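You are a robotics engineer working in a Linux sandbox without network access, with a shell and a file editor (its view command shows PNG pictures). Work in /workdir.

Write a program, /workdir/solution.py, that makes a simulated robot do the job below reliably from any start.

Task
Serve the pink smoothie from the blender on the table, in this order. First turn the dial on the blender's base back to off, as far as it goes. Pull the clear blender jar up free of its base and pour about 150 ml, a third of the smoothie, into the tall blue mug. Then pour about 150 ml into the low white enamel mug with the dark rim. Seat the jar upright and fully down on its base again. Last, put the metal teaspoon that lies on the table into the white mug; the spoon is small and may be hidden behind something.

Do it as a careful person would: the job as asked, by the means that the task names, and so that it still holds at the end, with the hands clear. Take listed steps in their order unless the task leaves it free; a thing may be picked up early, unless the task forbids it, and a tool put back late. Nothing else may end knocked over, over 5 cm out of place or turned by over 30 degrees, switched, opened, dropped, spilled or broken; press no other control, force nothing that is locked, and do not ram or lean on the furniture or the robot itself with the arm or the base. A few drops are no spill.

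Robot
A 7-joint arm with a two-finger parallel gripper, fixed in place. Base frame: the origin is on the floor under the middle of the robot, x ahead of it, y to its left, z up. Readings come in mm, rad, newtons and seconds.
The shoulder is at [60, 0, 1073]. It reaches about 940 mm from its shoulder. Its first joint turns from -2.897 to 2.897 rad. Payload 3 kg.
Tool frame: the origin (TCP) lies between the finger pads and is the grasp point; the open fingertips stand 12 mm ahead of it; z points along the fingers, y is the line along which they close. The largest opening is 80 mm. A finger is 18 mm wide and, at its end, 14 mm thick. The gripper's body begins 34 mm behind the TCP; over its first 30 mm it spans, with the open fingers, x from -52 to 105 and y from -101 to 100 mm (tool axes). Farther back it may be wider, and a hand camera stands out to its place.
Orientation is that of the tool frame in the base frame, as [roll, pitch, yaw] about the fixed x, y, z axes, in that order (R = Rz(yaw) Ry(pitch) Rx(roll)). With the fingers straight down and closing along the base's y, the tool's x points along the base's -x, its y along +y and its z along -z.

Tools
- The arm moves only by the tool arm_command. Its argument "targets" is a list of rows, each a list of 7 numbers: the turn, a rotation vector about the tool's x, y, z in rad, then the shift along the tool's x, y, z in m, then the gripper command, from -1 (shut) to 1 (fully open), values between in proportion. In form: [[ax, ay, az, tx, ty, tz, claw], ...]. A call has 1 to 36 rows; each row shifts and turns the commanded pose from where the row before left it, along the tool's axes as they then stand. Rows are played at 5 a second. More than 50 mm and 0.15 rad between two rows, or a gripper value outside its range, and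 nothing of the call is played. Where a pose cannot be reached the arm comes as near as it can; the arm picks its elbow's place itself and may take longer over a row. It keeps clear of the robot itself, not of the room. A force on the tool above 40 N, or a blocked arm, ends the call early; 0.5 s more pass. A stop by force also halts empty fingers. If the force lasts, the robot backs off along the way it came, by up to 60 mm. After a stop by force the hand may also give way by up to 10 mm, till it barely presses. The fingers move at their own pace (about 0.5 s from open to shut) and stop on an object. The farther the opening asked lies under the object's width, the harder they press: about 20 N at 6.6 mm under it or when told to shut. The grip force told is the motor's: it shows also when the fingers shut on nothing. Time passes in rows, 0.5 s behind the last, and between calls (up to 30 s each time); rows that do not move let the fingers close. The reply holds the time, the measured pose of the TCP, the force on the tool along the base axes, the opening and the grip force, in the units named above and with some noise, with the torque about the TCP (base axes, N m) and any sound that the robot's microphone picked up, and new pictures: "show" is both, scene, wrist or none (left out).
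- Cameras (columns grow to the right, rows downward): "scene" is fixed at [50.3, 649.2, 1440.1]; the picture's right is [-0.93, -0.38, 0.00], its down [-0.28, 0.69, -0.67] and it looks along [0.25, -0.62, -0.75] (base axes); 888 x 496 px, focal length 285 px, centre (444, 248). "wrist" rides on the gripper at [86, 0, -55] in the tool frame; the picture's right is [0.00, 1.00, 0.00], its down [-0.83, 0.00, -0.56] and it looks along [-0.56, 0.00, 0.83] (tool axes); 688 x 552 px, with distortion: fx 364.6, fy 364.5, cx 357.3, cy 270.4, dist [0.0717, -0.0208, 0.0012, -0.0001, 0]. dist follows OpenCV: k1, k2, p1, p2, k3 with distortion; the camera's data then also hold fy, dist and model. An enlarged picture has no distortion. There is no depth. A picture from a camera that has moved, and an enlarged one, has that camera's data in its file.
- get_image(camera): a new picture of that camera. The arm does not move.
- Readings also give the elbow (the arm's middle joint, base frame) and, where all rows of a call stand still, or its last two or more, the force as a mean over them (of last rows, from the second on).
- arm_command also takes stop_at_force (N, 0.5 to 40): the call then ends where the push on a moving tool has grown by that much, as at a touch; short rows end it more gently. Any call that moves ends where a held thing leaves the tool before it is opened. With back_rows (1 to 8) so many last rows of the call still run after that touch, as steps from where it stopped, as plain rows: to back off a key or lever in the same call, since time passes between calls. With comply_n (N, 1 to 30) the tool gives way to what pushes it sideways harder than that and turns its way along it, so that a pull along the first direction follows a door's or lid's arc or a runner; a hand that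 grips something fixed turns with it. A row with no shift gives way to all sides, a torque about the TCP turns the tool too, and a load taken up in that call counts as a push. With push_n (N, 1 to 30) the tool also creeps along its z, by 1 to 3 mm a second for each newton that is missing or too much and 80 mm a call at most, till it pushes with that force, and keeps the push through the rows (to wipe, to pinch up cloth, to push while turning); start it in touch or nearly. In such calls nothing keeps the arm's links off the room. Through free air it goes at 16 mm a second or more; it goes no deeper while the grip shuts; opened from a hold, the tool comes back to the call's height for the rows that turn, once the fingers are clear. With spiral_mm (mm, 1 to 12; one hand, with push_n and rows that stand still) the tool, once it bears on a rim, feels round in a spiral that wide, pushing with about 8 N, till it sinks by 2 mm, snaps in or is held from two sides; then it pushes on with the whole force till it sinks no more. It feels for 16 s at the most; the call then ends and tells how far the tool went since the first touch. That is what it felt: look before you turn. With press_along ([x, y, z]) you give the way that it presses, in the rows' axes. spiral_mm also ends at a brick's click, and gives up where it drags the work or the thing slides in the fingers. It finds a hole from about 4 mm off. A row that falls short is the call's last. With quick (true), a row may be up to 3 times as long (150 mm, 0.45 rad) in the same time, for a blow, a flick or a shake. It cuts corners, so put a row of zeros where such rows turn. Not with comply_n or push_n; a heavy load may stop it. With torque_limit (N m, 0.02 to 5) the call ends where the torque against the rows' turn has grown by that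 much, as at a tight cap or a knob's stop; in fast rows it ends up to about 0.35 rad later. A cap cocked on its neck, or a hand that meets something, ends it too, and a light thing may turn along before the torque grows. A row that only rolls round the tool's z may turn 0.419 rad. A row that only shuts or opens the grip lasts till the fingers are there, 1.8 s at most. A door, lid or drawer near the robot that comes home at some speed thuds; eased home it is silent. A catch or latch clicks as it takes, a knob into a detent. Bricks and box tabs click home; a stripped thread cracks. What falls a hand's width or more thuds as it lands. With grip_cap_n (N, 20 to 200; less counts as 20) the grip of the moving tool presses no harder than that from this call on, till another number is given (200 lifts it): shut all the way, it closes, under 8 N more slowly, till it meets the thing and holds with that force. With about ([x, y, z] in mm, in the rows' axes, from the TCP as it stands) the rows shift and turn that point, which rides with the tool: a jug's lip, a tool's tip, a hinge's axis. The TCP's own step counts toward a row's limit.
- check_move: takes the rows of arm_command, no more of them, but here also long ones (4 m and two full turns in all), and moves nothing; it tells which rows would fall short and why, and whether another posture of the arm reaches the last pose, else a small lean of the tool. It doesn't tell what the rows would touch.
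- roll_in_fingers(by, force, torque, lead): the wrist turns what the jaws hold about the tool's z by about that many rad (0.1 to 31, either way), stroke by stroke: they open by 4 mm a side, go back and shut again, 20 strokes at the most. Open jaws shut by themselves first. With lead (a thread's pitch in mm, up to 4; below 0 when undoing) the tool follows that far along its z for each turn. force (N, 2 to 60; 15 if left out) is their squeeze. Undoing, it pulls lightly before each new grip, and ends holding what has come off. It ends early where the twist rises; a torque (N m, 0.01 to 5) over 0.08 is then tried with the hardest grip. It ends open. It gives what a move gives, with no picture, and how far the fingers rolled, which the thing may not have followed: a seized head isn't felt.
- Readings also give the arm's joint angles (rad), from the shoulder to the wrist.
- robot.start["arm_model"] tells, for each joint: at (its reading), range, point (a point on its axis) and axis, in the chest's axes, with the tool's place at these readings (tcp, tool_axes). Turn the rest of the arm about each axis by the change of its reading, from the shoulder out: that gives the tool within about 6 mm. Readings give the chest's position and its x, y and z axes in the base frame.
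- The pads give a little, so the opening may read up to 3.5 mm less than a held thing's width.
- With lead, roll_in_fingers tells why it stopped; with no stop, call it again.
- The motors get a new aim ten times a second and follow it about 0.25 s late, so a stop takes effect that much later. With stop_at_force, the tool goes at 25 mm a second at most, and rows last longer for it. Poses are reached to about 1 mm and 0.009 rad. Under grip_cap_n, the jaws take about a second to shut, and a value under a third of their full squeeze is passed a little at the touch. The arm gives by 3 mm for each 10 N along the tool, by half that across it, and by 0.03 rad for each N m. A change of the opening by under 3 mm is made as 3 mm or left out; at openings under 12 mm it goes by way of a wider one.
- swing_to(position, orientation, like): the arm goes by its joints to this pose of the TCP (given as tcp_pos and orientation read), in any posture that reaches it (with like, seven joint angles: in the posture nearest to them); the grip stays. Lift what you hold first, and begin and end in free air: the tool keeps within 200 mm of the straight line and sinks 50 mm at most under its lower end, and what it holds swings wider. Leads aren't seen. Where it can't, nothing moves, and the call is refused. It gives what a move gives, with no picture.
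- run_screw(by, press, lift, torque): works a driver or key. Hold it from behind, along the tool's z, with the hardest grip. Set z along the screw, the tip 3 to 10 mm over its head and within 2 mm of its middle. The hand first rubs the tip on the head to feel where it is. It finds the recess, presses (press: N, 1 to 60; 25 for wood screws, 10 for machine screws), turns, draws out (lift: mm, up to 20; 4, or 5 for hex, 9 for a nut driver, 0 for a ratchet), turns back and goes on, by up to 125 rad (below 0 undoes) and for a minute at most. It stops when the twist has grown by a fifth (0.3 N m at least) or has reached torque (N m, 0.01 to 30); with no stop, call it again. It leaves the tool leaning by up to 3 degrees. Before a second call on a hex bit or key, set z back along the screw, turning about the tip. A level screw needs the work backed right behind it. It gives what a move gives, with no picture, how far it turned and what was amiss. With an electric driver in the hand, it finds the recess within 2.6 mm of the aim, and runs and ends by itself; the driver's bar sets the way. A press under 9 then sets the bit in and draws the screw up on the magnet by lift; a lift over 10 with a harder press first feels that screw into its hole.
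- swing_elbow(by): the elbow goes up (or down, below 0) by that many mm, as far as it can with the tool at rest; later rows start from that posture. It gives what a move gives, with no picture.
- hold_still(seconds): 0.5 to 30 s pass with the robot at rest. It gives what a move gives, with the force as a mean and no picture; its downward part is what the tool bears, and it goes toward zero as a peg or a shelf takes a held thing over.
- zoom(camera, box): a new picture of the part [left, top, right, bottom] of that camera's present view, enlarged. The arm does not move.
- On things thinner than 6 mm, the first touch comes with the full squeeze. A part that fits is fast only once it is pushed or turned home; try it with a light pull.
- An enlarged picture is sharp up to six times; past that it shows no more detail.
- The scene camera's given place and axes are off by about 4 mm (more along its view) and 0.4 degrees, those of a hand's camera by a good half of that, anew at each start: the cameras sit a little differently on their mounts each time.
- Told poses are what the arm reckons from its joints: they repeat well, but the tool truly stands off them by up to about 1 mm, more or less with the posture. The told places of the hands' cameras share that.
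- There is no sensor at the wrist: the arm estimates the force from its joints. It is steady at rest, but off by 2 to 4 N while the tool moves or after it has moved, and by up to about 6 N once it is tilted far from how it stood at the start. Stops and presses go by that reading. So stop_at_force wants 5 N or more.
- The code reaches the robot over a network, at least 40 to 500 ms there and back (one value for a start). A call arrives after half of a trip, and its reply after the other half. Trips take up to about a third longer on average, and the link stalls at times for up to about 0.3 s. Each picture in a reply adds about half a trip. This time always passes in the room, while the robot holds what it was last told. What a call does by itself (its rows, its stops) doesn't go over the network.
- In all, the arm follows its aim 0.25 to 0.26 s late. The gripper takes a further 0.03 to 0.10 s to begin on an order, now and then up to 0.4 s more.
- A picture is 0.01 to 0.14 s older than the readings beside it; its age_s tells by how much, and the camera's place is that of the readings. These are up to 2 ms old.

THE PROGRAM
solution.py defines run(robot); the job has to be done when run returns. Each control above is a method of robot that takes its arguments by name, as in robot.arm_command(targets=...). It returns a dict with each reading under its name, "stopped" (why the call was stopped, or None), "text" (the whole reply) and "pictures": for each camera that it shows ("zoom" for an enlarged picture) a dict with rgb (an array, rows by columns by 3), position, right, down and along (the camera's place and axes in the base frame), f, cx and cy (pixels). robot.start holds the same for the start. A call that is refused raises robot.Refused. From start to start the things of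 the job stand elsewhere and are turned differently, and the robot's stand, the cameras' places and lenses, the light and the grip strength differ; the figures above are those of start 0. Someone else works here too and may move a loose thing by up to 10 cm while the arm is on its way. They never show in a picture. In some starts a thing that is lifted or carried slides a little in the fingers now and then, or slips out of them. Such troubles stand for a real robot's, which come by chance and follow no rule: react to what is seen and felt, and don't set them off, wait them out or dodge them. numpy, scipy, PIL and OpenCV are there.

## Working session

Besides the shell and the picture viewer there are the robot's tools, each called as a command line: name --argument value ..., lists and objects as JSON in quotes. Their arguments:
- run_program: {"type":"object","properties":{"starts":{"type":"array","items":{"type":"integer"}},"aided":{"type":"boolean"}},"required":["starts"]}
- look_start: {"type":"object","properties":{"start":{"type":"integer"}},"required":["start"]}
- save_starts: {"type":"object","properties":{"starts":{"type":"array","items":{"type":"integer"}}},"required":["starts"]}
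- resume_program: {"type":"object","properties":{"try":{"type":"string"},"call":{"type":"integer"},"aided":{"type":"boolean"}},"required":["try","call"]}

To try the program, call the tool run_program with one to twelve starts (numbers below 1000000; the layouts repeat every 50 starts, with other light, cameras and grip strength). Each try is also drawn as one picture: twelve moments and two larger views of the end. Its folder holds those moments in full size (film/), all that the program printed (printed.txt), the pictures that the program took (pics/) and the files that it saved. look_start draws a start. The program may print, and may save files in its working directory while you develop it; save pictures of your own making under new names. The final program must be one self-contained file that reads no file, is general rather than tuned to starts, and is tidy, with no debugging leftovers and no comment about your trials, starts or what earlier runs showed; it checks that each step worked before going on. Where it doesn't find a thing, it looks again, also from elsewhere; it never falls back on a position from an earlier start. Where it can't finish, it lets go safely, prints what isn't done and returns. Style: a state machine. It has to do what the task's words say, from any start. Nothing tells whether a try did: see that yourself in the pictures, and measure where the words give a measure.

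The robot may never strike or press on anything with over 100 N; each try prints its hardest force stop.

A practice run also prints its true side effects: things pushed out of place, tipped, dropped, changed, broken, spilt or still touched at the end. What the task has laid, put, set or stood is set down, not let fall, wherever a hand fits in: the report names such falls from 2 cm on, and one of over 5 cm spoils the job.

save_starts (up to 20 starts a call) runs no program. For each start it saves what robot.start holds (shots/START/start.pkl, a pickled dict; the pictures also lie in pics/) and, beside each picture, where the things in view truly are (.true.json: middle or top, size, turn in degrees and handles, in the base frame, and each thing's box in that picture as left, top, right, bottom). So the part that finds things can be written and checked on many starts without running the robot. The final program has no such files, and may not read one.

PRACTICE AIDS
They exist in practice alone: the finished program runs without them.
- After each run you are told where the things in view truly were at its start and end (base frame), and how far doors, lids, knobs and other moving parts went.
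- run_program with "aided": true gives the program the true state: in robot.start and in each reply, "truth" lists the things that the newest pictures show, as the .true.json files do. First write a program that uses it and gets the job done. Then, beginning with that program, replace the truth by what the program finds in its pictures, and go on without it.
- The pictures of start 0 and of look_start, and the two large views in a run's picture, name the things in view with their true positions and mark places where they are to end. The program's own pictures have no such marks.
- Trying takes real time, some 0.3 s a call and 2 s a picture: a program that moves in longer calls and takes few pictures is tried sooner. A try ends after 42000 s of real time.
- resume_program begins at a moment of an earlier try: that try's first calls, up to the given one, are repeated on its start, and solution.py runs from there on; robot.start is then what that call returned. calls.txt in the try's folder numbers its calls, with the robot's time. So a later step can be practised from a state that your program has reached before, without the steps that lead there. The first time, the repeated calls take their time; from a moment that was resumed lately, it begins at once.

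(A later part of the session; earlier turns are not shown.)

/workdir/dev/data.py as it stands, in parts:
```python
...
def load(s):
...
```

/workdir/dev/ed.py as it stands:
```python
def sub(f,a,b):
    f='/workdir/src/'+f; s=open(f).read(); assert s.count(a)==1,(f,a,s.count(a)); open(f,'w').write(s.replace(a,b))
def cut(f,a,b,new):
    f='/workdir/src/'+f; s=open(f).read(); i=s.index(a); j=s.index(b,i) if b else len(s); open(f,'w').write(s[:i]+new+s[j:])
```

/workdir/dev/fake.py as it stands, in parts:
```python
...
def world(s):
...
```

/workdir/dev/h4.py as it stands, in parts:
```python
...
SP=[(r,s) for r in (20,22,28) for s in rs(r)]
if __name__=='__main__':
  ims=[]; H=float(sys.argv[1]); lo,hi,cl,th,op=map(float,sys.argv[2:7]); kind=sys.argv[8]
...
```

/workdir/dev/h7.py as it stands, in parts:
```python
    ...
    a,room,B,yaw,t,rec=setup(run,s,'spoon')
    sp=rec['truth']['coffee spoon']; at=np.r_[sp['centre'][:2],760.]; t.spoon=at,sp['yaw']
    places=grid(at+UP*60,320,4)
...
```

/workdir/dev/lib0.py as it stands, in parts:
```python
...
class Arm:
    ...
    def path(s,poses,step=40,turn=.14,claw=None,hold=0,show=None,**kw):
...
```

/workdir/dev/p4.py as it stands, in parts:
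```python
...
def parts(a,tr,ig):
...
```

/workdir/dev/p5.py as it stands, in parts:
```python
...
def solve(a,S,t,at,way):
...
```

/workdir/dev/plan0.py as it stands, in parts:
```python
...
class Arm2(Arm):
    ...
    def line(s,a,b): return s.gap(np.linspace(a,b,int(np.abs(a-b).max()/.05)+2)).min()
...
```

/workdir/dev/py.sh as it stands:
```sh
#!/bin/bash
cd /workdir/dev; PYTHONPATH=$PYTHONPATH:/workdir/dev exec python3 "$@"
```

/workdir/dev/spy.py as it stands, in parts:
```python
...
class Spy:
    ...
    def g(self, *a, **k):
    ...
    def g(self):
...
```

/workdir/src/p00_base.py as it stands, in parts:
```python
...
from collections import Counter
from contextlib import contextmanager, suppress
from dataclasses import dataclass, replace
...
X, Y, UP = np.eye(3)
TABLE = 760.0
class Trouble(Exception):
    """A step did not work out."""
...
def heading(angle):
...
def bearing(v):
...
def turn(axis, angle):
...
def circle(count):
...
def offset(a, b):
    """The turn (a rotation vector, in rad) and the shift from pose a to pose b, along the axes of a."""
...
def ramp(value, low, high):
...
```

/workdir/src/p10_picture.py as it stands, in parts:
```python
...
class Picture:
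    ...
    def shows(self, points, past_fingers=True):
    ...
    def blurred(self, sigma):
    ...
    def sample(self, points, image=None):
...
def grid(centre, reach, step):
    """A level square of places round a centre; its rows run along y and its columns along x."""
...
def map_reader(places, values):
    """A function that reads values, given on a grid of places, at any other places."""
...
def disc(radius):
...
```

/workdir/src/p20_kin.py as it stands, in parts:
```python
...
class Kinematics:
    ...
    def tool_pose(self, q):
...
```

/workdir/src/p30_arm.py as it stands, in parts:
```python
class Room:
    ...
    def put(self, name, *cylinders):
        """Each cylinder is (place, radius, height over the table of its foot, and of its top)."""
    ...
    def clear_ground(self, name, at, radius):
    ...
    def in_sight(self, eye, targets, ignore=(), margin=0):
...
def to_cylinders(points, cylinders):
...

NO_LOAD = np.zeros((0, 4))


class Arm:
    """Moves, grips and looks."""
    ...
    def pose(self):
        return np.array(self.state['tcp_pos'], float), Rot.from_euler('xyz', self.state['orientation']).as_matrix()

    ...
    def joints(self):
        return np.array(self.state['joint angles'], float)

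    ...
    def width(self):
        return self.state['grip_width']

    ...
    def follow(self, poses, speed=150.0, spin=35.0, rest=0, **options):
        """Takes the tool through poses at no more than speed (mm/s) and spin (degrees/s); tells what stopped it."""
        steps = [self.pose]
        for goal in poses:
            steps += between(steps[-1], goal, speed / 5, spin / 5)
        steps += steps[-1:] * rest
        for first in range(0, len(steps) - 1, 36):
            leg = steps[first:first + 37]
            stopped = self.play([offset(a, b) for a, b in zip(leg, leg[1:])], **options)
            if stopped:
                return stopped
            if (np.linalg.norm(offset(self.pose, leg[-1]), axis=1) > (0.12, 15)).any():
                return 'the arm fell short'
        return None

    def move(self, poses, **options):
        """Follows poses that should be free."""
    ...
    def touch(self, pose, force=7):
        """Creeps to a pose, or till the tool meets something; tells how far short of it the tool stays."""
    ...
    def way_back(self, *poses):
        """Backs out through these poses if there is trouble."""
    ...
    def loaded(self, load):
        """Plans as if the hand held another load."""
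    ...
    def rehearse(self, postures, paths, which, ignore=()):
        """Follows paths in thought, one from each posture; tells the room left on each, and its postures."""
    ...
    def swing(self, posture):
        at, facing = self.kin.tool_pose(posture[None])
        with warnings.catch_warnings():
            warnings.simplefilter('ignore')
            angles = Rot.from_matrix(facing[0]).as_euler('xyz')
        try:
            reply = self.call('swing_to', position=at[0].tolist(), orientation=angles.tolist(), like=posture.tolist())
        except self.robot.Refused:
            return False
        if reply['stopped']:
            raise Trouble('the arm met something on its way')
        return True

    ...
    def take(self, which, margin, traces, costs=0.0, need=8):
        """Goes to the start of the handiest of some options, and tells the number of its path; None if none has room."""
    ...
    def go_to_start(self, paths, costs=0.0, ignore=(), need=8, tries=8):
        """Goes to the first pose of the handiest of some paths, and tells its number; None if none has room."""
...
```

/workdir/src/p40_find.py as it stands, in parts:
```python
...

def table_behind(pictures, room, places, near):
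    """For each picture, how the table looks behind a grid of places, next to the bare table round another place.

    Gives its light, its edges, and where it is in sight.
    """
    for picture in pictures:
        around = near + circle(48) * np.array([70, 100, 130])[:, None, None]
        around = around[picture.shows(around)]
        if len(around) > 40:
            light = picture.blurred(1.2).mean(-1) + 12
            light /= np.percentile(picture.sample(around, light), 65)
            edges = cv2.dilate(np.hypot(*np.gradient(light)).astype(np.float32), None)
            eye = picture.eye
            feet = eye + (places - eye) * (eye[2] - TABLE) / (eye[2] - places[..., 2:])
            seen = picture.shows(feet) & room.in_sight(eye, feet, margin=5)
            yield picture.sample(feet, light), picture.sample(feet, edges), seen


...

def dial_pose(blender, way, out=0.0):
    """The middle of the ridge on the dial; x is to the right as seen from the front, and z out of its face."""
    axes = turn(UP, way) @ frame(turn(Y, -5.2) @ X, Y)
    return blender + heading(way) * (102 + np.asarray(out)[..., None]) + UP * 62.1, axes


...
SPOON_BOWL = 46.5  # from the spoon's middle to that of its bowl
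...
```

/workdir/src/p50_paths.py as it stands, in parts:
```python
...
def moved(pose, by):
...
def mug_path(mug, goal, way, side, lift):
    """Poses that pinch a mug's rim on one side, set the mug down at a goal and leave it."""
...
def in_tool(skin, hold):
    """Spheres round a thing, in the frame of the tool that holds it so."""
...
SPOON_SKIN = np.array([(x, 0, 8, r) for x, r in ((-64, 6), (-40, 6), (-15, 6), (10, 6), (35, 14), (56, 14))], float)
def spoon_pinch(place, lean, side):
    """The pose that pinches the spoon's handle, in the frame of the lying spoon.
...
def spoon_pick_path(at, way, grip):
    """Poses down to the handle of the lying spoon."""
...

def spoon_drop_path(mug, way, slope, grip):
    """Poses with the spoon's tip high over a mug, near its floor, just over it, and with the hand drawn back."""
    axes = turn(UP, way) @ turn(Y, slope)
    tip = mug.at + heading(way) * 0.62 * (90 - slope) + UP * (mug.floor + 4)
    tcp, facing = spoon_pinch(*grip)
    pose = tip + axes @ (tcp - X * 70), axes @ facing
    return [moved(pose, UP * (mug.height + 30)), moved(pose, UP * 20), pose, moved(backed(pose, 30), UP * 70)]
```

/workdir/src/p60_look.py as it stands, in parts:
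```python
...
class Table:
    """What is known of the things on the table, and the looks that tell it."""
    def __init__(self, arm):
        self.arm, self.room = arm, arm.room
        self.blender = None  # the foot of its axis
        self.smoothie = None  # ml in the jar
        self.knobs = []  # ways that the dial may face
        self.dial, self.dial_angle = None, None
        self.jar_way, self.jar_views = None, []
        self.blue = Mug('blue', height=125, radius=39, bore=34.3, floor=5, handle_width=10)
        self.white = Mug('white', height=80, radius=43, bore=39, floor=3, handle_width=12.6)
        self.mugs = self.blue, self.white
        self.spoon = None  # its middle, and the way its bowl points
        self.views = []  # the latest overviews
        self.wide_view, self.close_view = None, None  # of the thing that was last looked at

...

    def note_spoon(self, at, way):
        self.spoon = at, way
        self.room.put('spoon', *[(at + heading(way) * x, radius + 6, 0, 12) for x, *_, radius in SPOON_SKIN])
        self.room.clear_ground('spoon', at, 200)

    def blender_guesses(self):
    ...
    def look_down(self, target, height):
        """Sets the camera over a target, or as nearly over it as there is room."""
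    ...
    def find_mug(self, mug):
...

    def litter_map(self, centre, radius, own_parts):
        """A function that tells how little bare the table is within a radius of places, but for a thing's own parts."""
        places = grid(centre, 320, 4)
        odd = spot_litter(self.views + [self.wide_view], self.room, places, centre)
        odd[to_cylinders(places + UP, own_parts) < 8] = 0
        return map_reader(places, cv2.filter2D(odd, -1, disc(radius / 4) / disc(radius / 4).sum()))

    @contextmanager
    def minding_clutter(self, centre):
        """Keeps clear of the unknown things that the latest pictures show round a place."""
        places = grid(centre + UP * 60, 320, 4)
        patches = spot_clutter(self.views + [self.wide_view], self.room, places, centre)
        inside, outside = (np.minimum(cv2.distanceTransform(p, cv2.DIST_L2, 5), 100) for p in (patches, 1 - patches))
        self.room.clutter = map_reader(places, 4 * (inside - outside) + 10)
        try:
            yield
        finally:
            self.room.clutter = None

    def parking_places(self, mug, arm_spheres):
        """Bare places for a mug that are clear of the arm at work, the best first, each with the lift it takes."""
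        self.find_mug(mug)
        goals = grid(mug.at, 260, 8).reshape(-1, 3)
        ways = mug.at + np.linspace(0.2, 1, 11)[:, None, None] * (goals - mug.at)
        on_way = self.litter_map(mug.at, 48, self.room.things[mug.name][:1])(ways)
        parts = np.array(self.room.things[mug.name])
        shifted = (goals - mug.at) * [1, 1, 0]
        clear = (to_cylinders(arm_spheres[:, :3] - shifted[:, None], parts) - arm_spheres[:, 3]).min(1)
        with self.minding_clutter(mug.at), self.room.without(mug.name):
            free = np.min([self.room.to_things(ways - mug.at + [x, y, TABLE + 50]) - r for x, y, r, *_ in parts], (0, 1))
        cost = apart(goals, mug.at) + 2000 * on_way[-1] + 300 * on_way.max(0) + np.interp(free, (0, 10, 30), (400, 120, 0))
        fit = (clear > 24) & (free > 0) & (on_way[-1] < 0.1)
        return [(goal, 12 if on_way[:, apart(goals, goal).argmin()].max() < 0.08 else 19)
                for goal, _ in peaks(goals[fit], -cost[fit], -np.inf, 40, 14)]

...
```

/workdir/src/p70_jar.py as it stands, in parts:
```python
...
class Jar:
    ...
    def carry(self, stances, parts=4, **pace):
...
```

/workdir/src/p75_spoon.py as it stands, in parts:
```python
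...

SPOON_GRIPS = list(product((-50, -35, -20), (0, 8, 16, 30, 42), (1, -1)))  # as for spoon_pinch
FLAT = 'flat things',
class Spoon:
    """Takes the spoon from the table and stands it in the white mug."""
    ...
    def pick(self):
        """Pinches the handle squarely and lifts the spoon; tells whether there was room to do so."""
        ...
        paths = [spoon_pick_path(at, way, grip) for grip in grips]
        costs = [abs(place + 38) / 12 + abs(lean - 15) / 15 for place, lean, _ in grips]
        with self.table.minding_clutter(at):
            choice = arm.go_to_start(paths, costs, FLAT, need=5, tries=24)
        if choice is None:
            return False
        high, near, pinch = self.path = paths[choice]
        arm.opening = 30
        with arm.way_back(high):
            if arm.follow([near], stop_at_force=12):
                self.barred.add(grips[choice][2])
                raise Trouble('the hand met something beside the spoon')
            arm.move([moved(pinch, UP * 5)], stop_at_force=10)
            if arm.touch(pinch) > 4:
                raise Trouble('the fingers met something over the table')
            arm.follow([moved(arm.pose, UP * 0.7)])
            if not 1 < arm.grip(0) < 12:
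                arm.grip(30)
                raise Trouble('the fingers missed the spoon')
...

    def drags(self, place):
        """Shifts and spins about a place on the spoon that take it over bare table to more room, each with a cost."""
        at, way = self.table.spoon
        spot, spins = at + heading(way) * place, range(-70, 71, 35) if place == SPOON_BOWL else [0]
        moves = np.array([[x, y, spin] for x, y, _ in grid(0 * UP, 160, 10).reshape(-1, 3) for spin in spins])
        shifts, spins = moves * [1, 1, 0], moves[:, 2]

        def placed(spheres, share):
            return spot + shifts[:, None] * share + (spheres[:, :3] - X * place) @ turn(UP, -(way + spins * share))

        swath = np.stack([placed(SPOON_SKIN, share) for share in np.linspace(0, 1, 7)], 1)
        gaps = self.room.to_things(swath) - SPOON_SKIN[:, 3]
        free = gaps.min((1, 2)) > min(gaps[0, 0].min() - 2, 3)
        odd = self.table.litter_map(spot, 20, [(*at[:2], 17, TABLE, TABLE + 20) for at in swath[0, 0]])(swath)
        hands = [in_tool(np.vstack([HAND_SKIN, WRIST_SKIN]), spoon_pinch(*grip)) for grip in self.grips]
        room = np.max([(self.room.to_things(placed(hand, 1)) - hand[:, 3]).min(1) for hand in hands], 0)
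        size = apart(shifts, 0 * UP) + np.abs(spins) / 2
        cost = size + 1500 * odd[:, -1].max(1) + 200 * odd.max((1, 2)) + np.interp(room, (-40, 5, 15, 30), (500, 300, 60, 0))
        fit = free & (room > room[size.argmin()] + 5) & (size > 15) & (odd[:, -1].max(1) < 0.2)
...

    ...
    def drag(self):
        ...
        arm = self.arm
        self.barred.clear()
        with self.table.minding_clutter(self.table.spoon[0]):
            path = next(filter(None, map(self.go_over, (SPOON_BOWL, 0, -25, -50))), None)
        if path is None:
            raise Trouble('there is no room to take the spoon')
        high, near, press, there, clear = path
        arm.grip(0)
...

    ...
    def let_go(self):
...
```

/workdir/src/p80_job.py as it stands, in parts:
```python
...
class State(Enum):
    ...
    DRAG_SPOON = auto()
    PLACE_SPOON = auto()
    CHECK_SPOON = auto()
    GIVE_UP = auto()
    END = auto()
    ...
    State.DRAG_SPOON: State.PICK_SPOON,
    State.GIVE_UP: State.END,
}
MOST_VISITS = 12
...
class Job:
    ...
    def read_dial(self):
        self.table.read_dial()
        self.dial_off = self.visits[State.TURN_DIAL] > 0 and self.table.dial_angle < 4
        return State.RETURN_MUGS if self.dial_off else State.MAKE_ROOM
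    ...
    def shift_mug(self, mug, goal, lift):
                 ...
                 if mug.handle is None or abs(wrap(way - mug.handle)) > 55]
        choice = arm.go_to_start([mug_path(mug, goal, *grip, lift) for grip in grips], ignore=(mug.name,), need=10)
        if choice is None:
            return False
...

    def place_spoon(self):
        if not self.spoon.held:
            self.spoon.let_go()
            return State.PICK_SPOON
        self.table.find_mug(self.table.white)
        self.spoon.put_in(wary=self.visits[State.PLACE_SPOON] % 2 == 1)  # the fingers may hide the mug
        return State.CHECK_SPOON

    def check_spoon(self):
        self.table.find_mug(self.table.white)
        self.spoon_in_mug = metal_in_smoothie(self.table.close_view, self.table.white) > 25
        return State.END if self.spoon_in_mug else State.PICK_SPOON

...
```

```bash
cd /workdir; dev/py.sh - <<'E'
from ed import *
sub('p60_look.py','''    def note_spoon(self, at, way):
        self.spoon = at, way
        self.room.put('spoon', *[(at + heading(way) * x, radius + 6, 0, 12) for x, *_, radius in SPOON_SKIN])
        self.room.clear_ground('spoon', at, 200)
''','''    def note_spoon(self, at, way):
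        self.spoon = at, way
        self.spoon_marks += [(*(at + heading(way) * x)[:2], 17, TABLE, TABLE + 20) for x in SPOON_SKIN[:, 0]]
        self.room.clear_ground('spoon', at, 200)
''')
sub('p60_look.py','''        self.views = []  # the latest overviews
''','''        self.spoon_marks = []  # cylinders round wherever it has been seen
        self.views = []  # the latest overviews
''')
cut('p60_look.py','    def litter_map(','    def parking_places(','''    def litter_map(self, centre, radius, own_parts):
        """A function that tells how little bare the table is within a radius of places, but for a thing's own parts."""
        places = grid(centre, 320, 4)
        odd = spot_litter(table_behind(self.views + [self.wide_view], self.room, places, centre))
        odd[to_cylinders(places + UP, own_parts) < 8] = 0
        return map_reader(places, cv2.filter2D(odd, -1, disc(radius / 4) / disc(radius / 4).sum()))

    @contextmanager
    def minding_clutter(self, centre):
        """Keeps clear of the unknown things that the latest pictures show round a place."""
        places = grid(centre + UP * 60, 320, 4)
        patches = spot_clutter(table_behind(self.views + [self.wide_view], self.room, places, centre, self.spoon_marks))
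        inside, outside = (np.minimum(cv2.distanceTransform(p, cv2.DIST_L2, 5), 100) for p in (patches, 1 - patches))
        self.room.clutter = map_reader(places, 4 * (inside - outside) + 10)
        try:
            yield
        finally:
            self.room.clutter = None

''')
cut('p40_find.py','def table_behind(','def dial_pose(','''def table_behind(pictures, room, places, near, covered=()):
    """How the table looks behind a grid of places in each picture, next to the bare table round another place.

    Gives its light, its edges, and where it is in sight and not covered by some cylinders.
    """
    layers = [np.ones((3, *places.shape[:-1])) * [[[1]], [[0]], [[0]]]]
    for picture in pictures:
        around = near + circle(48) * np.array([70, 100, 130])[:, None, None]
        around = around[picture.shows(around)]
        if len(around) > 40:
            light = picture.blurred(1.2).mean(-1) + 12
            light /= np.percentile(picture.sample(around, light), 65)
            edges = cv2.dilate(np.hypot(*np.gradient(light)).astype(np.float32), None)
            eye = picture.eye
            feet = eye + (places - eye) * (eye[2] - TABLE) / (eye[2] - places[..., 2:])
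            seen = picture.shows(feet) & room.in_sight(eye, feet, margin=5)
            if covered:
                seen &= to_cylinders(feet + UP, covered) > 6
            layers.append((picture.sample(feet, light), picture.sample(feet, edges), seen))
    return np.array(layers, np.float32).swapaxes(0, 1)


def spot_litter(light, edges, seen):
    """How little places on the table look bare: 0 if bare, 1 if not or unseen."""
    odd = np.maximum(ramp(np.abs(np.log(light)), 0.45, 0.8), ramp(edges / light, 0.025, 0.06))
    return ((odd * seen).sum(0) + 0.01) / (seen.sum(0) + 0.01)


def spot_clutter(light, edges, seen):
    """Which places over the table lie in an unknown thing, even a clear one: wide patches of edges from every side."""
    busy = [cv2.morphologyEx(layer, cv2.MORPH_CLOSE, disc(5)) for layer in ramp(edges, 0.018, 0.04) * (light > 0.45) * seen]
    patches = cv2.morphologyEx(np.uint8((busy * seen).sum(0) > 0.45 * seen.sum(0)), cv2.MORPH_OPEN, disc(4))
    _, labels, sizes, _ = cv2.connectedComponentsWithStats(patches)
    return patches * (sizes[labels, cv2.CC_STAT_AREA] > 300)


''')
sub('p60_look.py','spot_litter(table_behind(','spot_litter(*table_behind(')
sub('p60_look.py','spot_clutter(table_behind(','spot_clutter(*table_behind(')
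sub('p75_spoon.py','''litter_map(spot, 20, [(*at[:2], 17, TABLE, TABLE + 20) for at in swath[0, 0]])(swath)''','''litter_map(spot, 20, self.table.spoon_marks)(swath)''')
E
sed -i "s/t.spoon=at,sp\['yaw'\]/t.note_spoon(at,sp['yaw'])/" dev/h7.py
dev/py.sh h7.py 29:3007 29:3035 29:3015 29:3034 29:3003 29:3022 29:2030 29:3013
```

```text
(no output)
```

View /workdir/tmp/a.jpg

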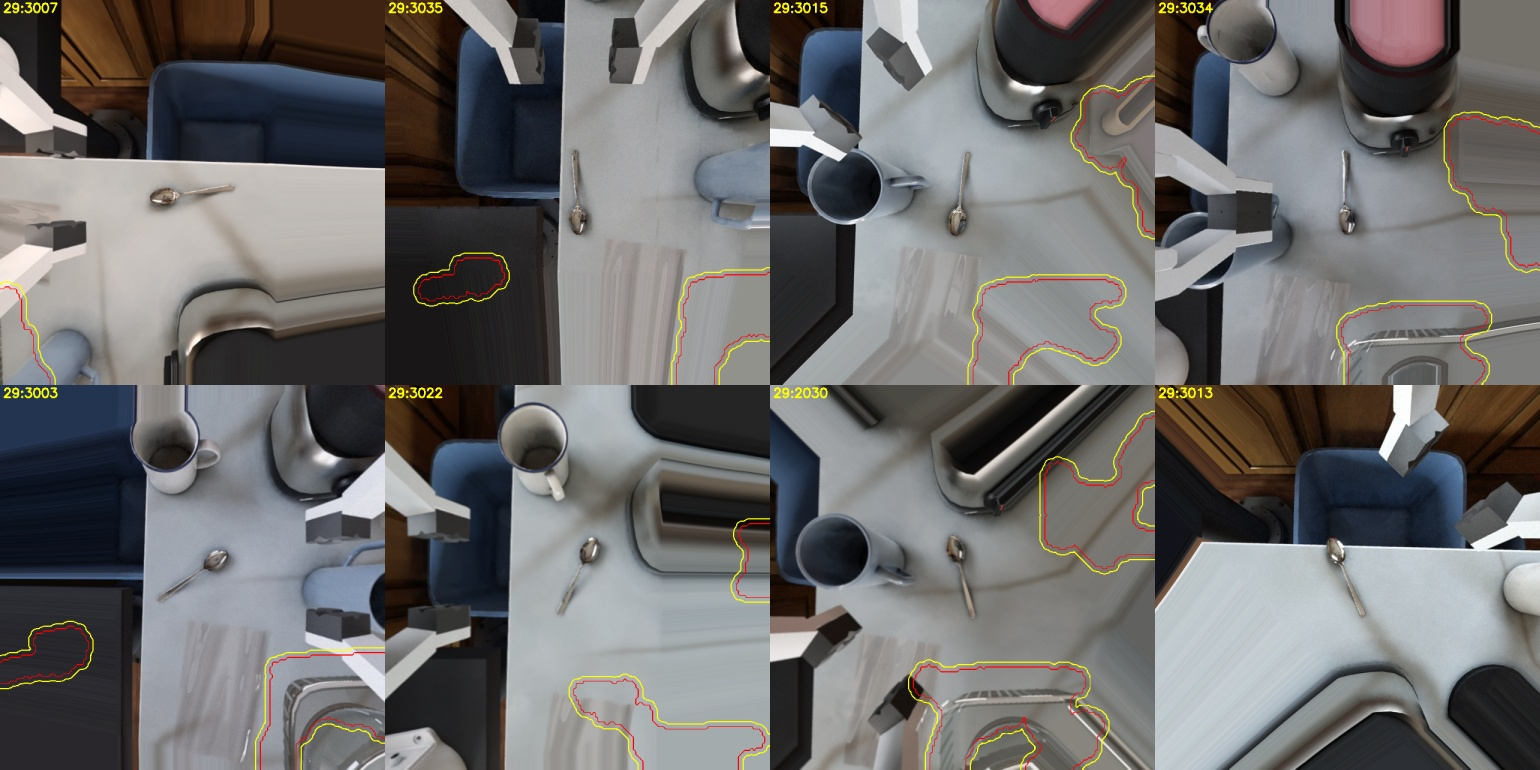

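```bash
cd /workdir; cat > dev/h9.py <<'E'
from fake import *
import sys
class Sim:
    """kinematic stand-in for the robot"""
    def __init__(s,a): s.a=a; s.q=a.joints; s.w=80; s.path=[]
    def reply(s,stop=None):
        p,R=s.a.kin.tool_pose(s.q[None])
        return {'tcp_pos':p[0],'orientation':Rot.from_matrix(R[0]).as_euler('xyz'),'joint angles':s.q,'grip_width':s.w,'stopped':stop}
    def swing_to(s,position,orientation,like):
        s.path+=list(np.linspace(s.q,like,20)); s.q=np.array(like); return s.reply()
    def arm_command(s,targets,**k):
        p,R=s.a.kin.tool_pose(s.q[None]); p,R=p[0],R[0]
        for r in targets:
            p=p+R@np.array(r[3:6])*1000; R=R@Rot.from_rotvec(r[:3]).as_matrix()
            s.q=s.a.kin.solve(s.q[None],p[None],R[None],10)[0][0]; s.path.append(s.q); s.w=max((r[6]+1)*40,7)
        return s.reply()
    class Refused(Exception): pass
from contextlib import nullcontext
def one(s,rng=None):
    w=world(s)
    if w is None: return
    a,room,B,yaw,blue,white,sp=w; d,th=load(s)
    t=Table(a); t.blender=B; t.blue,t.white=blue,white; t.mugs=blue,white
    t.minding_clutter=lambda *x:nullcontext(); a.robot=sim=Sim(a); a.close_up=lambda *x:None
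    at=np.r_[th['coffee spoon']['centre'][:2],760.]; t.note_spoon(at,th['coffee spoon']['yaw'])
    t.look_down(at,330); S=Spoon(t); t0=time.time()
    try:
        if not S.pick(): return print(s,'no pick')
        sim.path=[]; q0=sim.q; S.put_in(False)
    except Trouble as e: return print(s,e)
    P=a.kin.tool_pose(np.array(sim.path))[0]; r=(P-B)@turn(UP,8-yaw).T
    print('%2d'%s,S_grip[0],'top %3.0f'%(P[:,2].max()-760),'over edge %4.0f'%(-290-r[:,0].min()),'len %4.0f'%np.linalg.norm(np.diff(P,axis=0),axis=1).sum(),'dq %.1f'%np.linalg.norm(np.diff(sim.path,axis=0),axis=1).sum(),'%.0fs'%(time.time()-t0),flush=True)
S_grip=[None]; _p=Spoon.put_in
def put_in(self,w): S_grip[0]=self.grip; return _p(self,w)
Spoon.put_in=put_in
if __name__=='__main__':
    for s in range(int(sys.argv[1]),36,2): one(s)
E
export OMP_NUM_THREADS=1; (dev/py.sh h9.py 0 > tmp/o0.txt &  dev/py.sh h9.py 1 > tmp/o1.txt; wait); cat tmp/o0.txt tmp/o1.txt | sort -n
```

```text
0 no pick
 1 (-35, 16, 1) top 306 over edge  168 len  903 dq 3.9 3s
 2 (-20, 16, -1) top 280 over edge  -18 len  621 dq 3.2 3s
3 the arm fell short
 4 (-35, 8, 1) top 483 over edge  -38 len 1182 dq 4.9 3s
5 no pick
 6 (-35, 8, 1) top 217 over edge  -14 len  455 dq 2.3 3s
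 7 (-35, 16, 1) top 219 over edge   16 len  605 dq 2.2 3s
 8 (-35, 16, 1) top 219 over edge  -35 len  509 dq 3.1 2s
9 no pick
10 (-35, 42, 1) top 224 over edge -146 len  455 dq 1.7 3s
11 (-35, 16, 1) top 265 over edge  199 len  925 dq 3.0 3s
12 (-50, 30, 1) top 235 over edge  -34 len  381 dq 4.3 3s
13 (-35, 8, 1) top 217 over edge  -57 len  554 dq 2.3 3s
14 (-35, 16, 1) top 262 over edge  -17 len  762 dq 2.5 3s
15 (-50, 8, 1) top 698 over edge -138 len 2306 dq 5.1 3s
16 no pick
17 (-50, 16, 1) top 225 over edge  -65 len  515 dq 3.3 3s
18 (-35, 8, 1) top 312 over edge   97 len  736 dq 3.2 3s
19 (-20, 16, -1) top 211 over edge  -82 len  437 dq 3.5 3s
20 no pick
21 (-50, 0, -1) top 227 over edge  -16 len  447 dq 2.1 3s
22 (-35, 16, -1) top 335 over edge    8 len  666 dq 2.6 3s
23 no pick
24 (-35, 16, -1) top 274 over edge  -37 len  737 dq 3.5 3s
25 no pick
26 (-50, 8, -1) top 374 over edge   59 len  769 dq 3.1 3s
27 no pick
28 no pick
29 (-35, 16, 1) top 336 over edge   40 len  720 dq 5.0 3s
30 (-35, 16, 1) top 295 over edge    1 len  836 dq 4.3 3s
31 (-35, 16, 1) top 504 over edge  -31 len  952 dq 5.7 3s
32 no pick
33 (-50, 16, 1) top 279 over edge   -7 len  594 dq 2.4 3s
34 no pick
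35 (-35, 16, 1) top 375 over edge   29 len  896 dq 3.3 3s
```

```bash
cd /workdir; dev/py.sh - <<'E'
from ed import *
sub('p50_paths.py','''def spoon_drop_path(''','''def bowed_path(start, end, bow):
    """Poses from one to another on a bow, whose middle lies so far off the straight line."""
    spin, _ = offset(start, end)
    return [(start[0] + (end[0] - start[0]) * s + bow * np.sin(np.pi * s) ** 0.7,
             start[1] @ Rot.from_rotvec(spin * s).as_matrix()) for s in np.linspace(0.1, 1, 10)]


def spoon_load(grip):
    tcp, facing = spoon_pinch(*grip)
    return in_tool(SPOON_SKIN, (-tcp @ facing, facing.T))


def spoon_drop_path(''')
sub('p30_arm.py','''NO_LOAD = np.zeros((0, 4))
''','''NO_LOAD = np.zeros((0, 4))
FELL_SHORT = 'the arm fell short'
''')
sub('p30_arm.py',"return 'the arm fell short'","return FELL_SHORT")
sub('p30_arm.py',"raise Trouble('the arm met something on its way')","raise Trouble(reply['stopped'])")
cut('p75_spoon.py','SPOON_GRIPS =','    def drags(','''SPOON_PLACES = {-35: 0, -20: 1.5, -50: 3}  # along the handle, each with the cost of a pinch there
SPOON_GRIPS = list(product(SPOON_PLACES, (0, 8, 16, 30, 42), (1, -1)))  # as for spoon_pinch
FLAT = 'flat things',


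class Spoon:
    """Takes the spoon from the table and stands it in the white mug."""

    def __init__(self, table):
        self.table, self.arm, self.room = table, table.arm, table.room
        self.grips = []  # those with which there is room to put it into the mug
        self.barred = set()  # those that have failed where it lies now
        self.grip, self.path = None, None  # by which it was taken
        self.hemmed_in = False  # what looks like clutter leaves no way to it, so the hand has to feel its way

    @property
    def held(self):
        return self.grip is not None and self.arm.width > 1

    def minding_clutter(self):
        return nullcontext() if self.hemmed_in else self.table.minding_clutter(self.table.spoon[0])

    def drop_paths(self, grip):
        """Paths that stand the spoon in the mug with the fingertips over the rim."""
        slopes = [slope for slope in (54, 62, 70, 78) if (70 - grip[0]) * np.sin(np.radians(slope)) > 87]
        return [spoon_drop_path(self.table.white, way, slope, grip) for way in range(0, 360, 30) for slope in slopes]

    def low_carry(self, posture, grip):
        """A path from a posture low over the table to the mug, and the path into it; None if there is no room."""
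        arm, start = self.arm, [part[0] for part in self.arm.kin.tool_pose(posture[None])]
        aside = heading(bearing((start[0] + self.table.white.at) / 2 - self.table.blender))
        bows = 0 * UP, UP * 50, aside * 50, aside * 50 + UP * 100, aside * 110
        plans = list(product(self.drop_paths(grip), bows))
        carries, which = [bowed_path(start, drop[0], bow) for drop, bow in plans], np.arange(len(plans))
        with arm.loaded(spoon_load(grip)):
            on_way, traces = arm.rehearse(np.tile(posture, (len(plans), 1)), carries, which)
        with arm.loaded(NO_LOAD):
            margin = np.minimum(on_way - 5, arm.rehearse(traces[:, -1], [drop for drop, _ in plans], which)[0])
        costs = [np.linalg.norm(bow) / 30 + np.linalg.norm(offset(start, drop[0])[0]) for drop, bow in plans]
        best = np.argmin(costs + 60 / np.clip(margin, 0.1, 40))
        return (carries[best], plans[best][0]) if margin[best] > 8 else None

    def go_to_pick(self):
        """Goes over the spoon in a posture that suits the pinch and the way on; gives the grip, or None."""
        arm, (at, way) = self.arm, self.table.spoon
        self.grips = [grip for grip in SPOON_GRIPS if arm.options(self.drop_paths(grip), tries=4)[1].max() > 10]
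        if not self.grips:
            raise Trouble('the white mug is out of reach')
        grips = [grip for grip in self.grips if grip not in self.barred]
        if not grips:
            return None
        which, margin, traces = arm.options([spoon_pick_path(at, way, grip) for grip in grips], FLAT, 24)
        costs = np.array([SPOON_PLACES[place] + abs(lean - 15) / 15 for place, lean, _ in grips])[which]
        fit = [k for k in np.argsort(costs + 60 / np.clip(margin, 1, 30)) if margin[k] > 5]
        for k in fit[:10] + fit[10::3][:20]:
            costs[k] -= 5 * bool(self.low_carry(traces[k, 0], grips[which[k]]))
        choice = arm.take(which, margin, traces, costs, need=5)
        return None if choice is None else grips[choice]

    def pick(self):
        """Pinches the handle by its edges and lifts the spoon; tells whether there was room to do so."""
        arm = self.arm
        with self.minding_clutter():
            grip = self.go_to_pick()
        if grip is None:
            return False
        high, near, pinch = self.path = spoon_pick_path(*self.table.spoon, grip)
        arm.opening = 30
        with arm.way_back(high):
            stopped = arm.follow([near], stop_at_force=12)
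            if stopped:
                self.barred |= {grip} if stopped == FELL_SHORT else {g for g in self.grips if g[2] == grip[2]}
                raise Trouble(stopped)
            arm.move([moved(pinch, UP * 5)], stop_at_force=10)
            if arm.touch(pinch) > 4:
                raise Trouble('the fingers met something over the table')
            arm.follow([moved(arm.pose, UP * 0.7)])
            low = arm.pose
            if not 4.5 < arm.grip(0) < 12 or arm.follow([near], speed=40, rest=3) or arm.width < 4.5:
                arm.follow([moved(low, UP * 3)], speed=40)
                arm.grip(30)
                self.barred |= {g for g in self.grips if g[0] == grip[0] and arm.rng.random() < 0.7}
                raise Trouble('the spoon does not lie flat between the fingers')
            arm.move([high], speed=100)
        self.grip, arm.load = grip, spoon_load(grip)
        return True

''')
cut('p75_spoon.py','''        with self.table.minding_clutter(self.table.spoon[0]):
            path =''','''        high, near, press''','''        with self.minding_clutter():
            path = next(filter(None, map(self.go_over, (SPOON_BOWL, 0, -25, -50))), None)
        self.hemmed_in = path is None
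        if path is None:
            raise Trouble('there is no room to take the spoon')
''')
cut('p75_spoon.py','    def put_in(','        with arm.way_back(high):\n            arm.move([near], stop_at_force=12)\n            if wary','''    def carry(self):
        """Takes the spoon over the mug, low over the table if there is room; gives the path into the mug."""
        arm, plan = self.arm, self.low_carry(self.arm.joints, self.grip)
        if plan:
            arm.move(plan[0])
            return plan[1]
        paths = self.drop_paths(self.grip)
        with arm.loaded(NO_LOAD):
            options = arm.options(paths, tries=24)
        choice = arm.take(*options, need=5)
        if choice is None:
            raise Trouble('there is no room to put the spoon in')
        return paths[choice]

    def put_in(self, wary):
        arm, mug = self.arm, self.table.white
        high, near, down, clear = self.carry()
''')
sub('p00_base.py','contextmanager, suppress','contextmanager, nullcontext, suppress')
sub('p80_job.py','''    PLACE_SPOON = auto()
''','''    PLACE_SPOON = auto()
    FIND_WHITE_MUG = auto()
''')
sub('p80_job.py','''    State.GIVE_UP: State.END,
''','''    State.PLACE_SPOON: State.FIND_WHITE_MUG,
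    State.GIVE_UP: State.END,
''')
cut('p80_job.py','    def place_spoon(','    def check_spoon(','''    def place_spoon(self):
        self.spoon.put_in(wary=self.visits[State.FIND_WHITE_MUG] == 0)  # the fingers may hide the mug
        return State.CHECK_SPOON

    def find_white_mug(self):
        if not self.spoon.held:
            self.spoon.let_go()
            return State.CHECK_SPOON
        self.table.find_mug(self.table.white)
        return State.PLACE_SPOON

''')
sub('p80_job.py','self.table.dial_angle < 4','self.table.dial_angle < 7')
sub('p80_job.py','''        choice = arm.go_to_start([mug_path(mug, goal, *grip, lift) for grip in grips], ignore=(mug.name,), need=10)
''','''        paths = [mug_path(mug, goal, *grip, lift) for grip in grips]
        choice = arm.go_to_start(paths, ignore=(mug.name,), need=10, tries=16)
''')
E
export OMP_NUM_THREADS=1; (dev/py.sh h9.py 0 > tmp/o0.txt &  dev/py.sh h9.py 1 > tmp/o1.txt; wait); cat tmp/o0.txt tmp/o1.txt | sort -n
```

```text
0 no pick
 1 (-35, 16, 1) top 219 over edge   20 len  509 dq 3.8 10s
 2 (-20, 16, -1) top 211 over edge  -81 len  500 dq 3.4 7s
3 the arm fell short
 4 (-35, 8, 1) top 292 over edge  -16 len  775 dq 4.3 7s
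5 no pick
 6 (-35, 8, 1) top 217 over edge  -50 len  384 dq 2.3 4s
 7 (-35, 16, 1) top 219 over edge  -32 len  528 dq 2.8 10s
 8 (-35, 16, 1) top 219 over edge  -40 len  493 dq 3.1 10s
9 no pick
10 (-35, 42, 1) top 231 over edge -123 len  417 dq 2.6 8s
11 (-35, 16, 1) top 298 over edge  -32 len  512 dq 3.8 9s
12 (-35, 42, 1) top 228 over edge  -48 len  355 dq 4.2 8s
13 (-35, 8, 1) top 217 over edge  -81 len  502 dq 2.3 5s
14 (-35, 16, 1) top 224 over edge  -65 len  666 dq 2.7 10s
15 (-50, 8, 1) top 507 over edge  197 len 1715 dq 7.0 5s
16 no pick
17 (-35, 30, 1) top 222 over edge  -86 len  437 dq 3.1 9s
18 (-35, 8, 1) top 217 over edge  -47 len  476 dq 2.9 10s
19 (-20, 16, -1) top 211 over edge  -83 len  421 dq 3.6 5s
20 no pick
21 (-50, 0, -1) top 221 over edge  -87 len  332 dq 3.3 4s
22 (-35, 16, -1) top 226 over edge  -43 len  422 dq 2.5 9s
23 no pick
24 (-35, 16, 1) top 219 over edge  -51 len  687 dq 3.6 8s
25 no pick
26 (-35, 16, -1) top 219 over edge  -53 len  432 dq 2.8 6s
27 no pick
28 no pick
29 (-35, 16, -1) top 219 over edge  -63 len  503 dq 4.4 9s
30 (-35, 30, 1) top 226 over edge  -79 len  588 dq 3.3 9s
31 (-35, 16, 1) top 219 over edge  -35 len  408 dq 4.6 9s
32 no pick
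33 (-35, 30, 1) top 222 over edge  -41 len  524 dq 2.0 9s
34 no pick
35 (-35, 16, 1) top 219 over edge  -35 len  536 dq 3.0 9s
```

```bash
cd /workdir; dev/py.sh - <<'E'
from ed import *
sub('p75_spoon.py','''        self.grips = [grip for grip in SPOON_GRIPS if arm.options(self.drop_paths(grip), tries=4)[1].max() > 10]
        if not self.grips:
            raise Trouble('the white mug is out of reach')
        grips =''','''        grips =''')
sub('p75_spoon.py','''        arm = self.arm
        with self.minding_clutter():
            grip =''','''        arm = self.arm
        self.grips = [grip for grip in SPOON_GRIPS if arm.options(self.drop_paths(grip), tries=4)[1].max() > 10]
        if not self.grips:
            raise Trouble('the white mug is out of reach')
        with self.minding_clutter():
            grip =''')
E
cat > dev/h10.py <<'E'
from h9 import *
np.set_printoptions(precision=2)
_f=Arm.follow
def follow(a,poses,**k):
    q=a.joints; r=_f(a,poses,**k); print(len(poses),q,'->',a.joints,r); return r
Arm.follow=follow
one(3)
w=world(3); print(w[0].kin.low,w[0].kin.high)
E
dev/py.sh h10.py
```

```text
1 [ 1.73 -0.26 -0.61  2.73  2.47 -0.46  1.09] -> [ 1.93  0.25 -0.77  2.75  2.5   0.04  1.23] None
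1 [ 1.93  0.25 -0.77  2.75  2.5   0.04  1.23] -> [ 1.91  0.37 -0.73  2.74  2.52  0.13  1.26] None
1 [ 1.91  0.37 -0.73  2.74  2.52  0.13  1.26] -> [ 1.9   0.39 -0.72  2.74  2.53  0.15  1.26] None
1 [ 1.9   0.39 -0.72  2.74  2.53  0.15  1.26] -> [ 1.9   0.39 -0.72  2.74  2.53  0.15  1.26] None
1 [ 1.9   0.39 -0.72  2.74  2.53  0.15  1.26] -> [ 1.93  0.25 -0.77  2.76  2.5   0.04  1.23] None
1 [ 1.93  0.25 -0.77  2.76  2.5   0.04  1.23] -> [ 2.86  0.05 -1.84  2.58  2.86 -0.39  0.67] the arm fell short
1 [ 2.86  0.05 -1.84  2.58  2.86 -0.39  0.67] -> [ 2.86  0.05 -1.84  2.58  2.86 -0.39  0.67] the arm fell short
3 the arm fell short
[-2.86 -1.73 -2.86  0.1  -2.86 -0.58 -3.65] [2.86 1.73 2.86 3.04 2.86 3.12 2.08]
```

```bash
cd /workdir; dev/py.sh - <<'E'
from ed import *
sub('p75_spoon.py','''            arm.move([high], speed=100)
        self.grip, arm.load = grip, spoon_load(grip)
''','''        self.grip, arm.load = grip, spoon_load(grip)
        arm.follow([high], speed=100)
''')
sub('p75_spoon.py','''        arm, mug = self.arm, self.table.white
        high, near''','''        arm, mug = self.arm, self.table.white
        if not self.held:
            raise Trouble('the spoon slipped out')
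        high, near''')
sub('p80_job.py','self.visits[State.FIND_WHITE_MUG] == 0','self.visits[State.PLACE_SPOON] % 2 == 1')
E
cat dev/h6.py; grep -n "spot_mug\|stained" src/*.py | cut -c1-170
```

```text
from rec import *
import sys
globals().update(lib())
np.set_printoptions(suppress=True,precision=2,linewidth=200)
out=[]
for run in map(int,sys.argv[1:]):
  for s in rs(run):
    try: R=rr(run,s)
    except IndexError: continue
    rows=[]
    for r in R[:60]:
        t=r['truth'].get('tall mug')
        if not t or r['blender'] is None or r['mugs']['blue'][2]>0: continue
        kind='over' if 'overviews' in r['who'] else ('wide' if r['pic'].get('dist') is not None else 'close') if 'look_at_mug' in r['who'] else 'conf' if 'confirm_mug' in r['who'] else None
        if not kind: continue
        at=np.r_[t['centre'][:2],760]-heading(t['yaw'])*19.5
        p=Picture(r['pic'],mount_error=r['mount']); m=Mug('blue',125,39,34.3,5,10,at)
        if not p.shows(m.top+circle(8)*39).all() or (kind in('wide','close') and apart(p.eye,at)>140): continue
        g=spot_mug(p,m,at,10,0.0); n=spot_mug(p,m,at,10,0.0,True)
        false=[0,0]
        if kind=='over' and len([x for x in rows if x[0]=='over'])<3:
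            false=[max([q for a,q in spot_mug(p,m,r['blender'],520,0.0,tn) if apart(a,at)>50 and apart(a,r['blender'])>110]+[0]) for tn in (False,True)]
        rows.append((kind,g[0][1] if g else 0,n[0][1] if n else 0,*false))
    o='%d %4d'%(run,s)
    for k in ('over','wide','close','conf'):
        v=np.array([x[1:] for x in rows if x[0]==k])
        if len(v): o+=' | %s %.2f %.2f'%(k,*(v[:,:2].max(0) if k=='over' else v[:,:2].min(0)))+(' false %.2f %.2f'%tuple(v[:,2:].max(0)) if k=='over' else '')
    print(o,flush=True)
src/p40_find.py:16:    stained: bool = False
src/p40_find.py:101:def spot_mug(picture, mug, near, reach, least=0.3, tinted=False):
src/p40_find.py:107:    rough, fine = (rim_score(picture, mug, near, g, not (tinted or mug.stained)) for g in (gap + 1, gap))
src/p60_look.py:117:    def spot_mug(self, picture, mug, near, reach, least, tinted=False):
src/p60_look.py:120:        return [(at, quality) for at, quality in spot_mug(picture, mug, near, reach, least, tinted)
src/p60_look.py:129:            found = self.spot_mug(wide, mug, near, 130, 0.4)
src/p60_look.py:135:                found = self.spot_mug(close, mug, near, 12, 0.45)
src/p60_look.py:149:        found = self.spot_mug(self.arm.close_up(mug.top, 70), mug, mug.at, 10, 0.45)
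src/p60_look.py:157:        if not self.search(lambda view: self.spot_mug(view, mug, self.blender, 520, 0.25),
src/p60_look.py:169:        found = self.spot_mug(picture, mug, mug.at, 12, 0.4)
src/p70_jar.py:166:        found = self.table.spot_mug(self.arm.close_up(mug.top, 170), mug, mug.at, 115, 0.15, tinted=True)
src/p70_jar.py:192:        mug.stained = True
```

```bash
cd /workdir; cat src/p70_jar.py
```

```text
# ---------------------------------------------------------------- handling the jar

SERVING = 150.0  # ml
FIRM_HOLD = np.array([PINCH[2] + 0.3, DEPTH + 0.5, 0, 0, 0, 0])


class Jar:
    """Grips, lifts, pours and seats the jar.

    The pinch alone cannot bear the jar's weight on the long lever of its handle. So the jar is first tipped on its
    seat till the handle's lower corner rests on the hand's body, and it stays propped so while it is carried.
    """

    def __init__(self, table):
        self.table, self.arm, self.room = table, table.arm, table.room
        self.seat = None  # the place of its foot when it is fully down
        self.nudge = 0.0  # how far past its seat it is aimed, after its foot has caught on the collar
        self.stands = None  # how it stands on the base, as for jar_on_base
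        self.hold = FIRM_HOLD  # how it hangs in the hand, as for jar_in_hand
        self.lean = None  # of the tool, at the grip
        self.trail = []  # the stances by which it came from over its seat
        self.gripped = False
        self.seated = True

    @property
    def held(self):
        return self.gripped and self.arm.width > 9

    @property
    def nearly_lost(self):
        return self.hold[1] > 7

    @property
    def slant(self):
        return np.hypot(*self.stands[1:3])

    @property
    def in_collar(self):
        return self.slant < 3.2

    @property
    def in_hand(self):
        return squared(jar_in_hand(self.hold))

    @property
    def stance(self):
        (at, facing), (foot, axes) = self.arm.pose, self.in_hand
        return stance_of((at + facing @ foot, facing @ axes))

    @property
    def base(self):
        return self.table.blender + UP * SEAT

    def pour_room(self, mug, start, postures, ways):
        """The room left when pouring into a mug from a stance, for each posture and each way."""
        onset, last = (tilt_that_keeps(self.table.smoothie - poured) for poured in (0, 2 * SERVING))
        paths = []
        for way in ways:
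            stances = [start] + pour_stances(mug, way, onset, last)
            paths.append([holding(carried(stance), self.in_hand)
                          for stance in stances_through(stances[:2], 5) + stances_through(stances[1:], 2)])
        with self.room.without('jar'), self.arm.loaded(in_tool(JAR_SKIN, self.in_hand)):
            which = np.tile(np.arange(len(ways)), len(postures))
            margin, _ = self.arm.rehearse(np.repeat(postures, len(ways), 0), paths, which, (mug.name,))
        return margin.reshape(len(postures), -1)

    def go_beside(self, mugs):
        """Goes to the handle's side, in a posture that leaves room to lift the jar and to serve these mugs."""
        way, leans, self.hold = self.table.jar_way, (16, 24), FIRM_HOLD
        paths = [lift_path(self.base, way, lean) for lean in leans]
        options = self.arm.options(paths, ('jar',), 60)
        which, margin, traces = (part[np.argsort(-options[1])[:20]] for part in options)
        (at, facing), (foot, axes) = paths[0][-1], self.in_hand
        start = stance_of((at + facing @ foot, facing @ axes))
        for mug in mugs:
            margin = np.minimum(margin, self.pour_room(mug, start, traces[:, -1], way + np.arange(-70, 101, 10)).max(1))
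        choice = self.arm.take(which, margin, traces, 100 / np.clip(margin, 1, 30))
        if choice is None:
            raise Trouble('there is no room to take the jar')
        self.lean = leans[choice]

    def look(self, earlier=()):
        """Finds how the jar stands on its base, from one more picture; gives the pictures."""
        pictures, way = [*earlier, self.arm.close_up(self.base + UP * 150, 130)], self.table.jar_way
        guesses = [((way, 0, 0, 0, 0), (6, 0.3, 0.3, 3, 3))]
        if not self.seated:
            guesses.append(((way, 5, 0, 0, 0), (6, 7, 4, 7, 7)))
        stands, quality = max((sight_on_base(pictures, self.base, *guess, self.arm.rng) for guess in guesses),
                              key=lambda fit: fit[1])
        if quality < 0.35:
            raise Trouble('the jar does not stand as expected')
        self.stands = stands
        self.table.note_jar(stands[0])
        return pictures

    def pinch_pose(self):
        way, tilt = self.stands[:2]
        return pinching(jar_on_base(self.base, self.stands), PINCH, way, min(self.lean, 46 - tilt))

    def grip(self, mugs):
        arm, table = self.arm, self.table
        self.go_beside(mugs)
        if table.jar_views:
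            table.jar_views.append(arm.close_up(self.base + UP * 150, 160))
            way = spot_jar_handle(table.jar_views, table.blender)
            if abs(wrap(way - table.jar_way)) > 10:
                raise Trouble('the handle points another way')
        beside, pictures = arm.pose, self.look()
        table.jar_views = []
        before = moved(self.pinch_pose(), heading(table.jar_way) * -45)
        arm.opening = 44
        with arm.way_back(before, beside):
            arm.move([before], speed=100, spin=25)
            arm.move([self.pinch_pose()], stop_at_force=10)
            self.look(pictures)
            arm.move([self.pinch_pose()], stop_at_force=10)
            if not 12 < arm.grip(0) < 19:
                arm.grip(44)
                raise Trouble('the fingers missed the handle')
        if self.seat is None:
            self.seat = jar_on_base(self.base, self.stands)[0]
        self.gripped = True

    def raise_up(self):
        way, tilt = self.stands[:2]
        at, facing = self.arm.pose
        first, *path = lift_path(self.seat, way, np.degrees(np.arcsin(facing[2, 2])), max(tilt, 0))[2:]
        *tipping, lifted = (moved(pose, at - first[0]) for pose in path)
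        self.seated, self.trail = False, []
        self.arm.move(tipping, speed=25, spin=12)
        self.arm.move([lifted], speed=30)
        self.trail = [self.stance]
        self.room.put('jar')

    def check_hold(self):
        """Looks how the jar hangs in the hand; tells whether it still hangs as it was gripped."""
        (at, facing), (foot, axes) = self.arm.pose, self.in_hand
        picture = self.arm.close_up(at + facing @ (foot + axes[:, 2] * 185), 105)
        hold, quality = sight_in_hand(picture, self.hold, (6, 5, 2, 8, 1.2, 0.5), self.arm.rng)
        if quality < 0.25 or not self.held:
            raise Trouble('the jar is not in the hand as expected')
        firm = np.abs(hold - FIRM_HOLD)[:2].max() < 5
        if firm:
            hold, _ = sight_in_hand(picture, np.r_[FIRM_HOLD[:2], hold[2:]], (0.7, 2, 2, 3, 1, 0.5), self.arm.rng)
        self.hold = hold
        return firm

    def carry(self, stances, parts=4, **pace):
        legs = stances_through([self.stance, *stances], parts)
        self.arm.move([holding(carried(stance), self.in_hand) for stance in legs], **pace)
        if not self.held:
            raise Trouble('the jar left the hand')

    def carry_back(self):
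        """Stops any flow, and takes the jar back over its seat."""
        stance, safe_tilt = self.stance, tilt_that_keeps(self.table.smoothie) - 8
        if stance[4] > safe_tilt:
            rise = 15 + lip_rise(stance[4]) - lip_rise(safe_tilt)
            self.carry([np.r_[stance[:2], stance[2] + max(rise, 0), stance[3], safe_tilt]], 1, speed=60, spin=12)
        self.carry(self.trail[::-1])
        del self.trail[1:]

    def sight_mug(self, mug):
        """Makes sure through the jar that the mug still stands where it was seen."""
        found = self.table.spot_mug(self.arm.close_up(mug.top, 170), mug, mug.at, 115, 0.15, tinted=True)
        if not any(apart(at, mug.at) < 10 and quality > 0.9 * found[0][1] for at, quality in found):
            raise Trouble(f'the {mug.name} mug is no longer there')

    def pour(self, mug):
        table = self.table
        onset, last = (tilt_that_keeps(table.smoothie - poured) for poured in (0, SERVING - mug.served))
        start = self.stance
        ways = start[3] + np.arange(-70, 101, 5)
        margin = self.pour_room(mug, start, self.arm.joints[None], ways)[0]
        if margin.max() < 5:
            raise Trouble(f'there is no room to pour into the {mug.name} mug')
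        margin = np.minimum(margin, np.convolve(np.clip(margin, -20, 35), np.ones(3) / 3, 'same'))
        way = ways[np.argmax(margin - 0.05 * np.abs(ways - start[3]))]
        high, look, ready, *_ = pour_stances(mug, way, onset, last)
        self.trail.append(high)
        self.carry([high, look])
        self.sight_mug(mug)
        if not self.check_hold():
            raise Trouble('the jar slid in the fingers')
        self.carry([ready], 1, speed=100, spin=15)
        self.tip(mug, way, onset, last)
        self.carry_back()

    def tip(self, mug, way, onset, last):
        """Tips the jar over the mug in ever smaller steps, since what has run out cannot be taken back."""
        mug.stained = True
        for short in (1.5, 0, 0, 0):
            if not self.check_hold():
                raise Trouble('the jar slid in the fingers')
            if self.stance[4] > last - 0.3:
                break
            self.carry([over_mug(mug, way, last - short, onset)], 1, speed=30, spin=4, rest=0 if short else 4)
        self.arm.call('hold_still', seconds=2.5)
        poured = self.table.smoothie - kept_at(self.stance[4])
        mug.served, self.table.smoothie = mug.served + poured, self.table.smoothie - poured

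    def set_down(self):
        """Lowers the jar's far edge into the collar and lets the jar tip back till it stands."""
        arm, way = self.arm, self.table.jar_way
        if self.trail:
            self.carry_back()
        with suppress(Trouble):
            self.check_hold()
        foot, axes = hold = self.in_hand
        propped = propped_lean(*self.hold[:2]) + self.hold[2]
        tilt = np.clip(propped - 34.5, 18, LIFT_TILT)
        seat = self.seat + heading(way) * self.nudge
        path = rocking_path(seat, way, (UP * 3 - foot) @ axes, (tilt, 0), (propped - tilt, self.lean + 4))
        tipped = holding(rocked(seat, way, tilt), hold)
        if self.trail:
            arm.move([moved(tipped, heading(way) * -3 + UP * 25)], speed=60, spin=15)
        self.trail = []
        arm.follow([moved(tipped, UP * 4)], stop_at_force=15)
        arm.follow(path[1:], spin=12, stop_at_force=20)
        self.look()
        if not self.in_collar:
            self.nudge += 2.5 if self.stands[1] > 0 else -2.5

    def let_sink(self):
        """Lets the jar that has slipped, and leans on the hand, sink back onto its seat."""
        self.arm.grip(44)
        path = lift_path(self.seat, self.table.jar_way, self.lean)[:1:-1]
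        self.arm.follow([pose for pose in path if pose[0][2] < self.arm.pose[0][2] + 2], spin=12, stop_at_force=25)

    def release(self):
        way = self.table.jar_way
        self.arm.grip(44)
        self.gripped = False
        self.table.note_jar(way)
        before, beside = moved(self.arm.pose, heading(way) * -50), lift_path(self.base, way, 0)[0]
        self.arm.move([before, beside], speed=60, spin=25)
        self.look()
        self.seated = self.slant < 1.3
```

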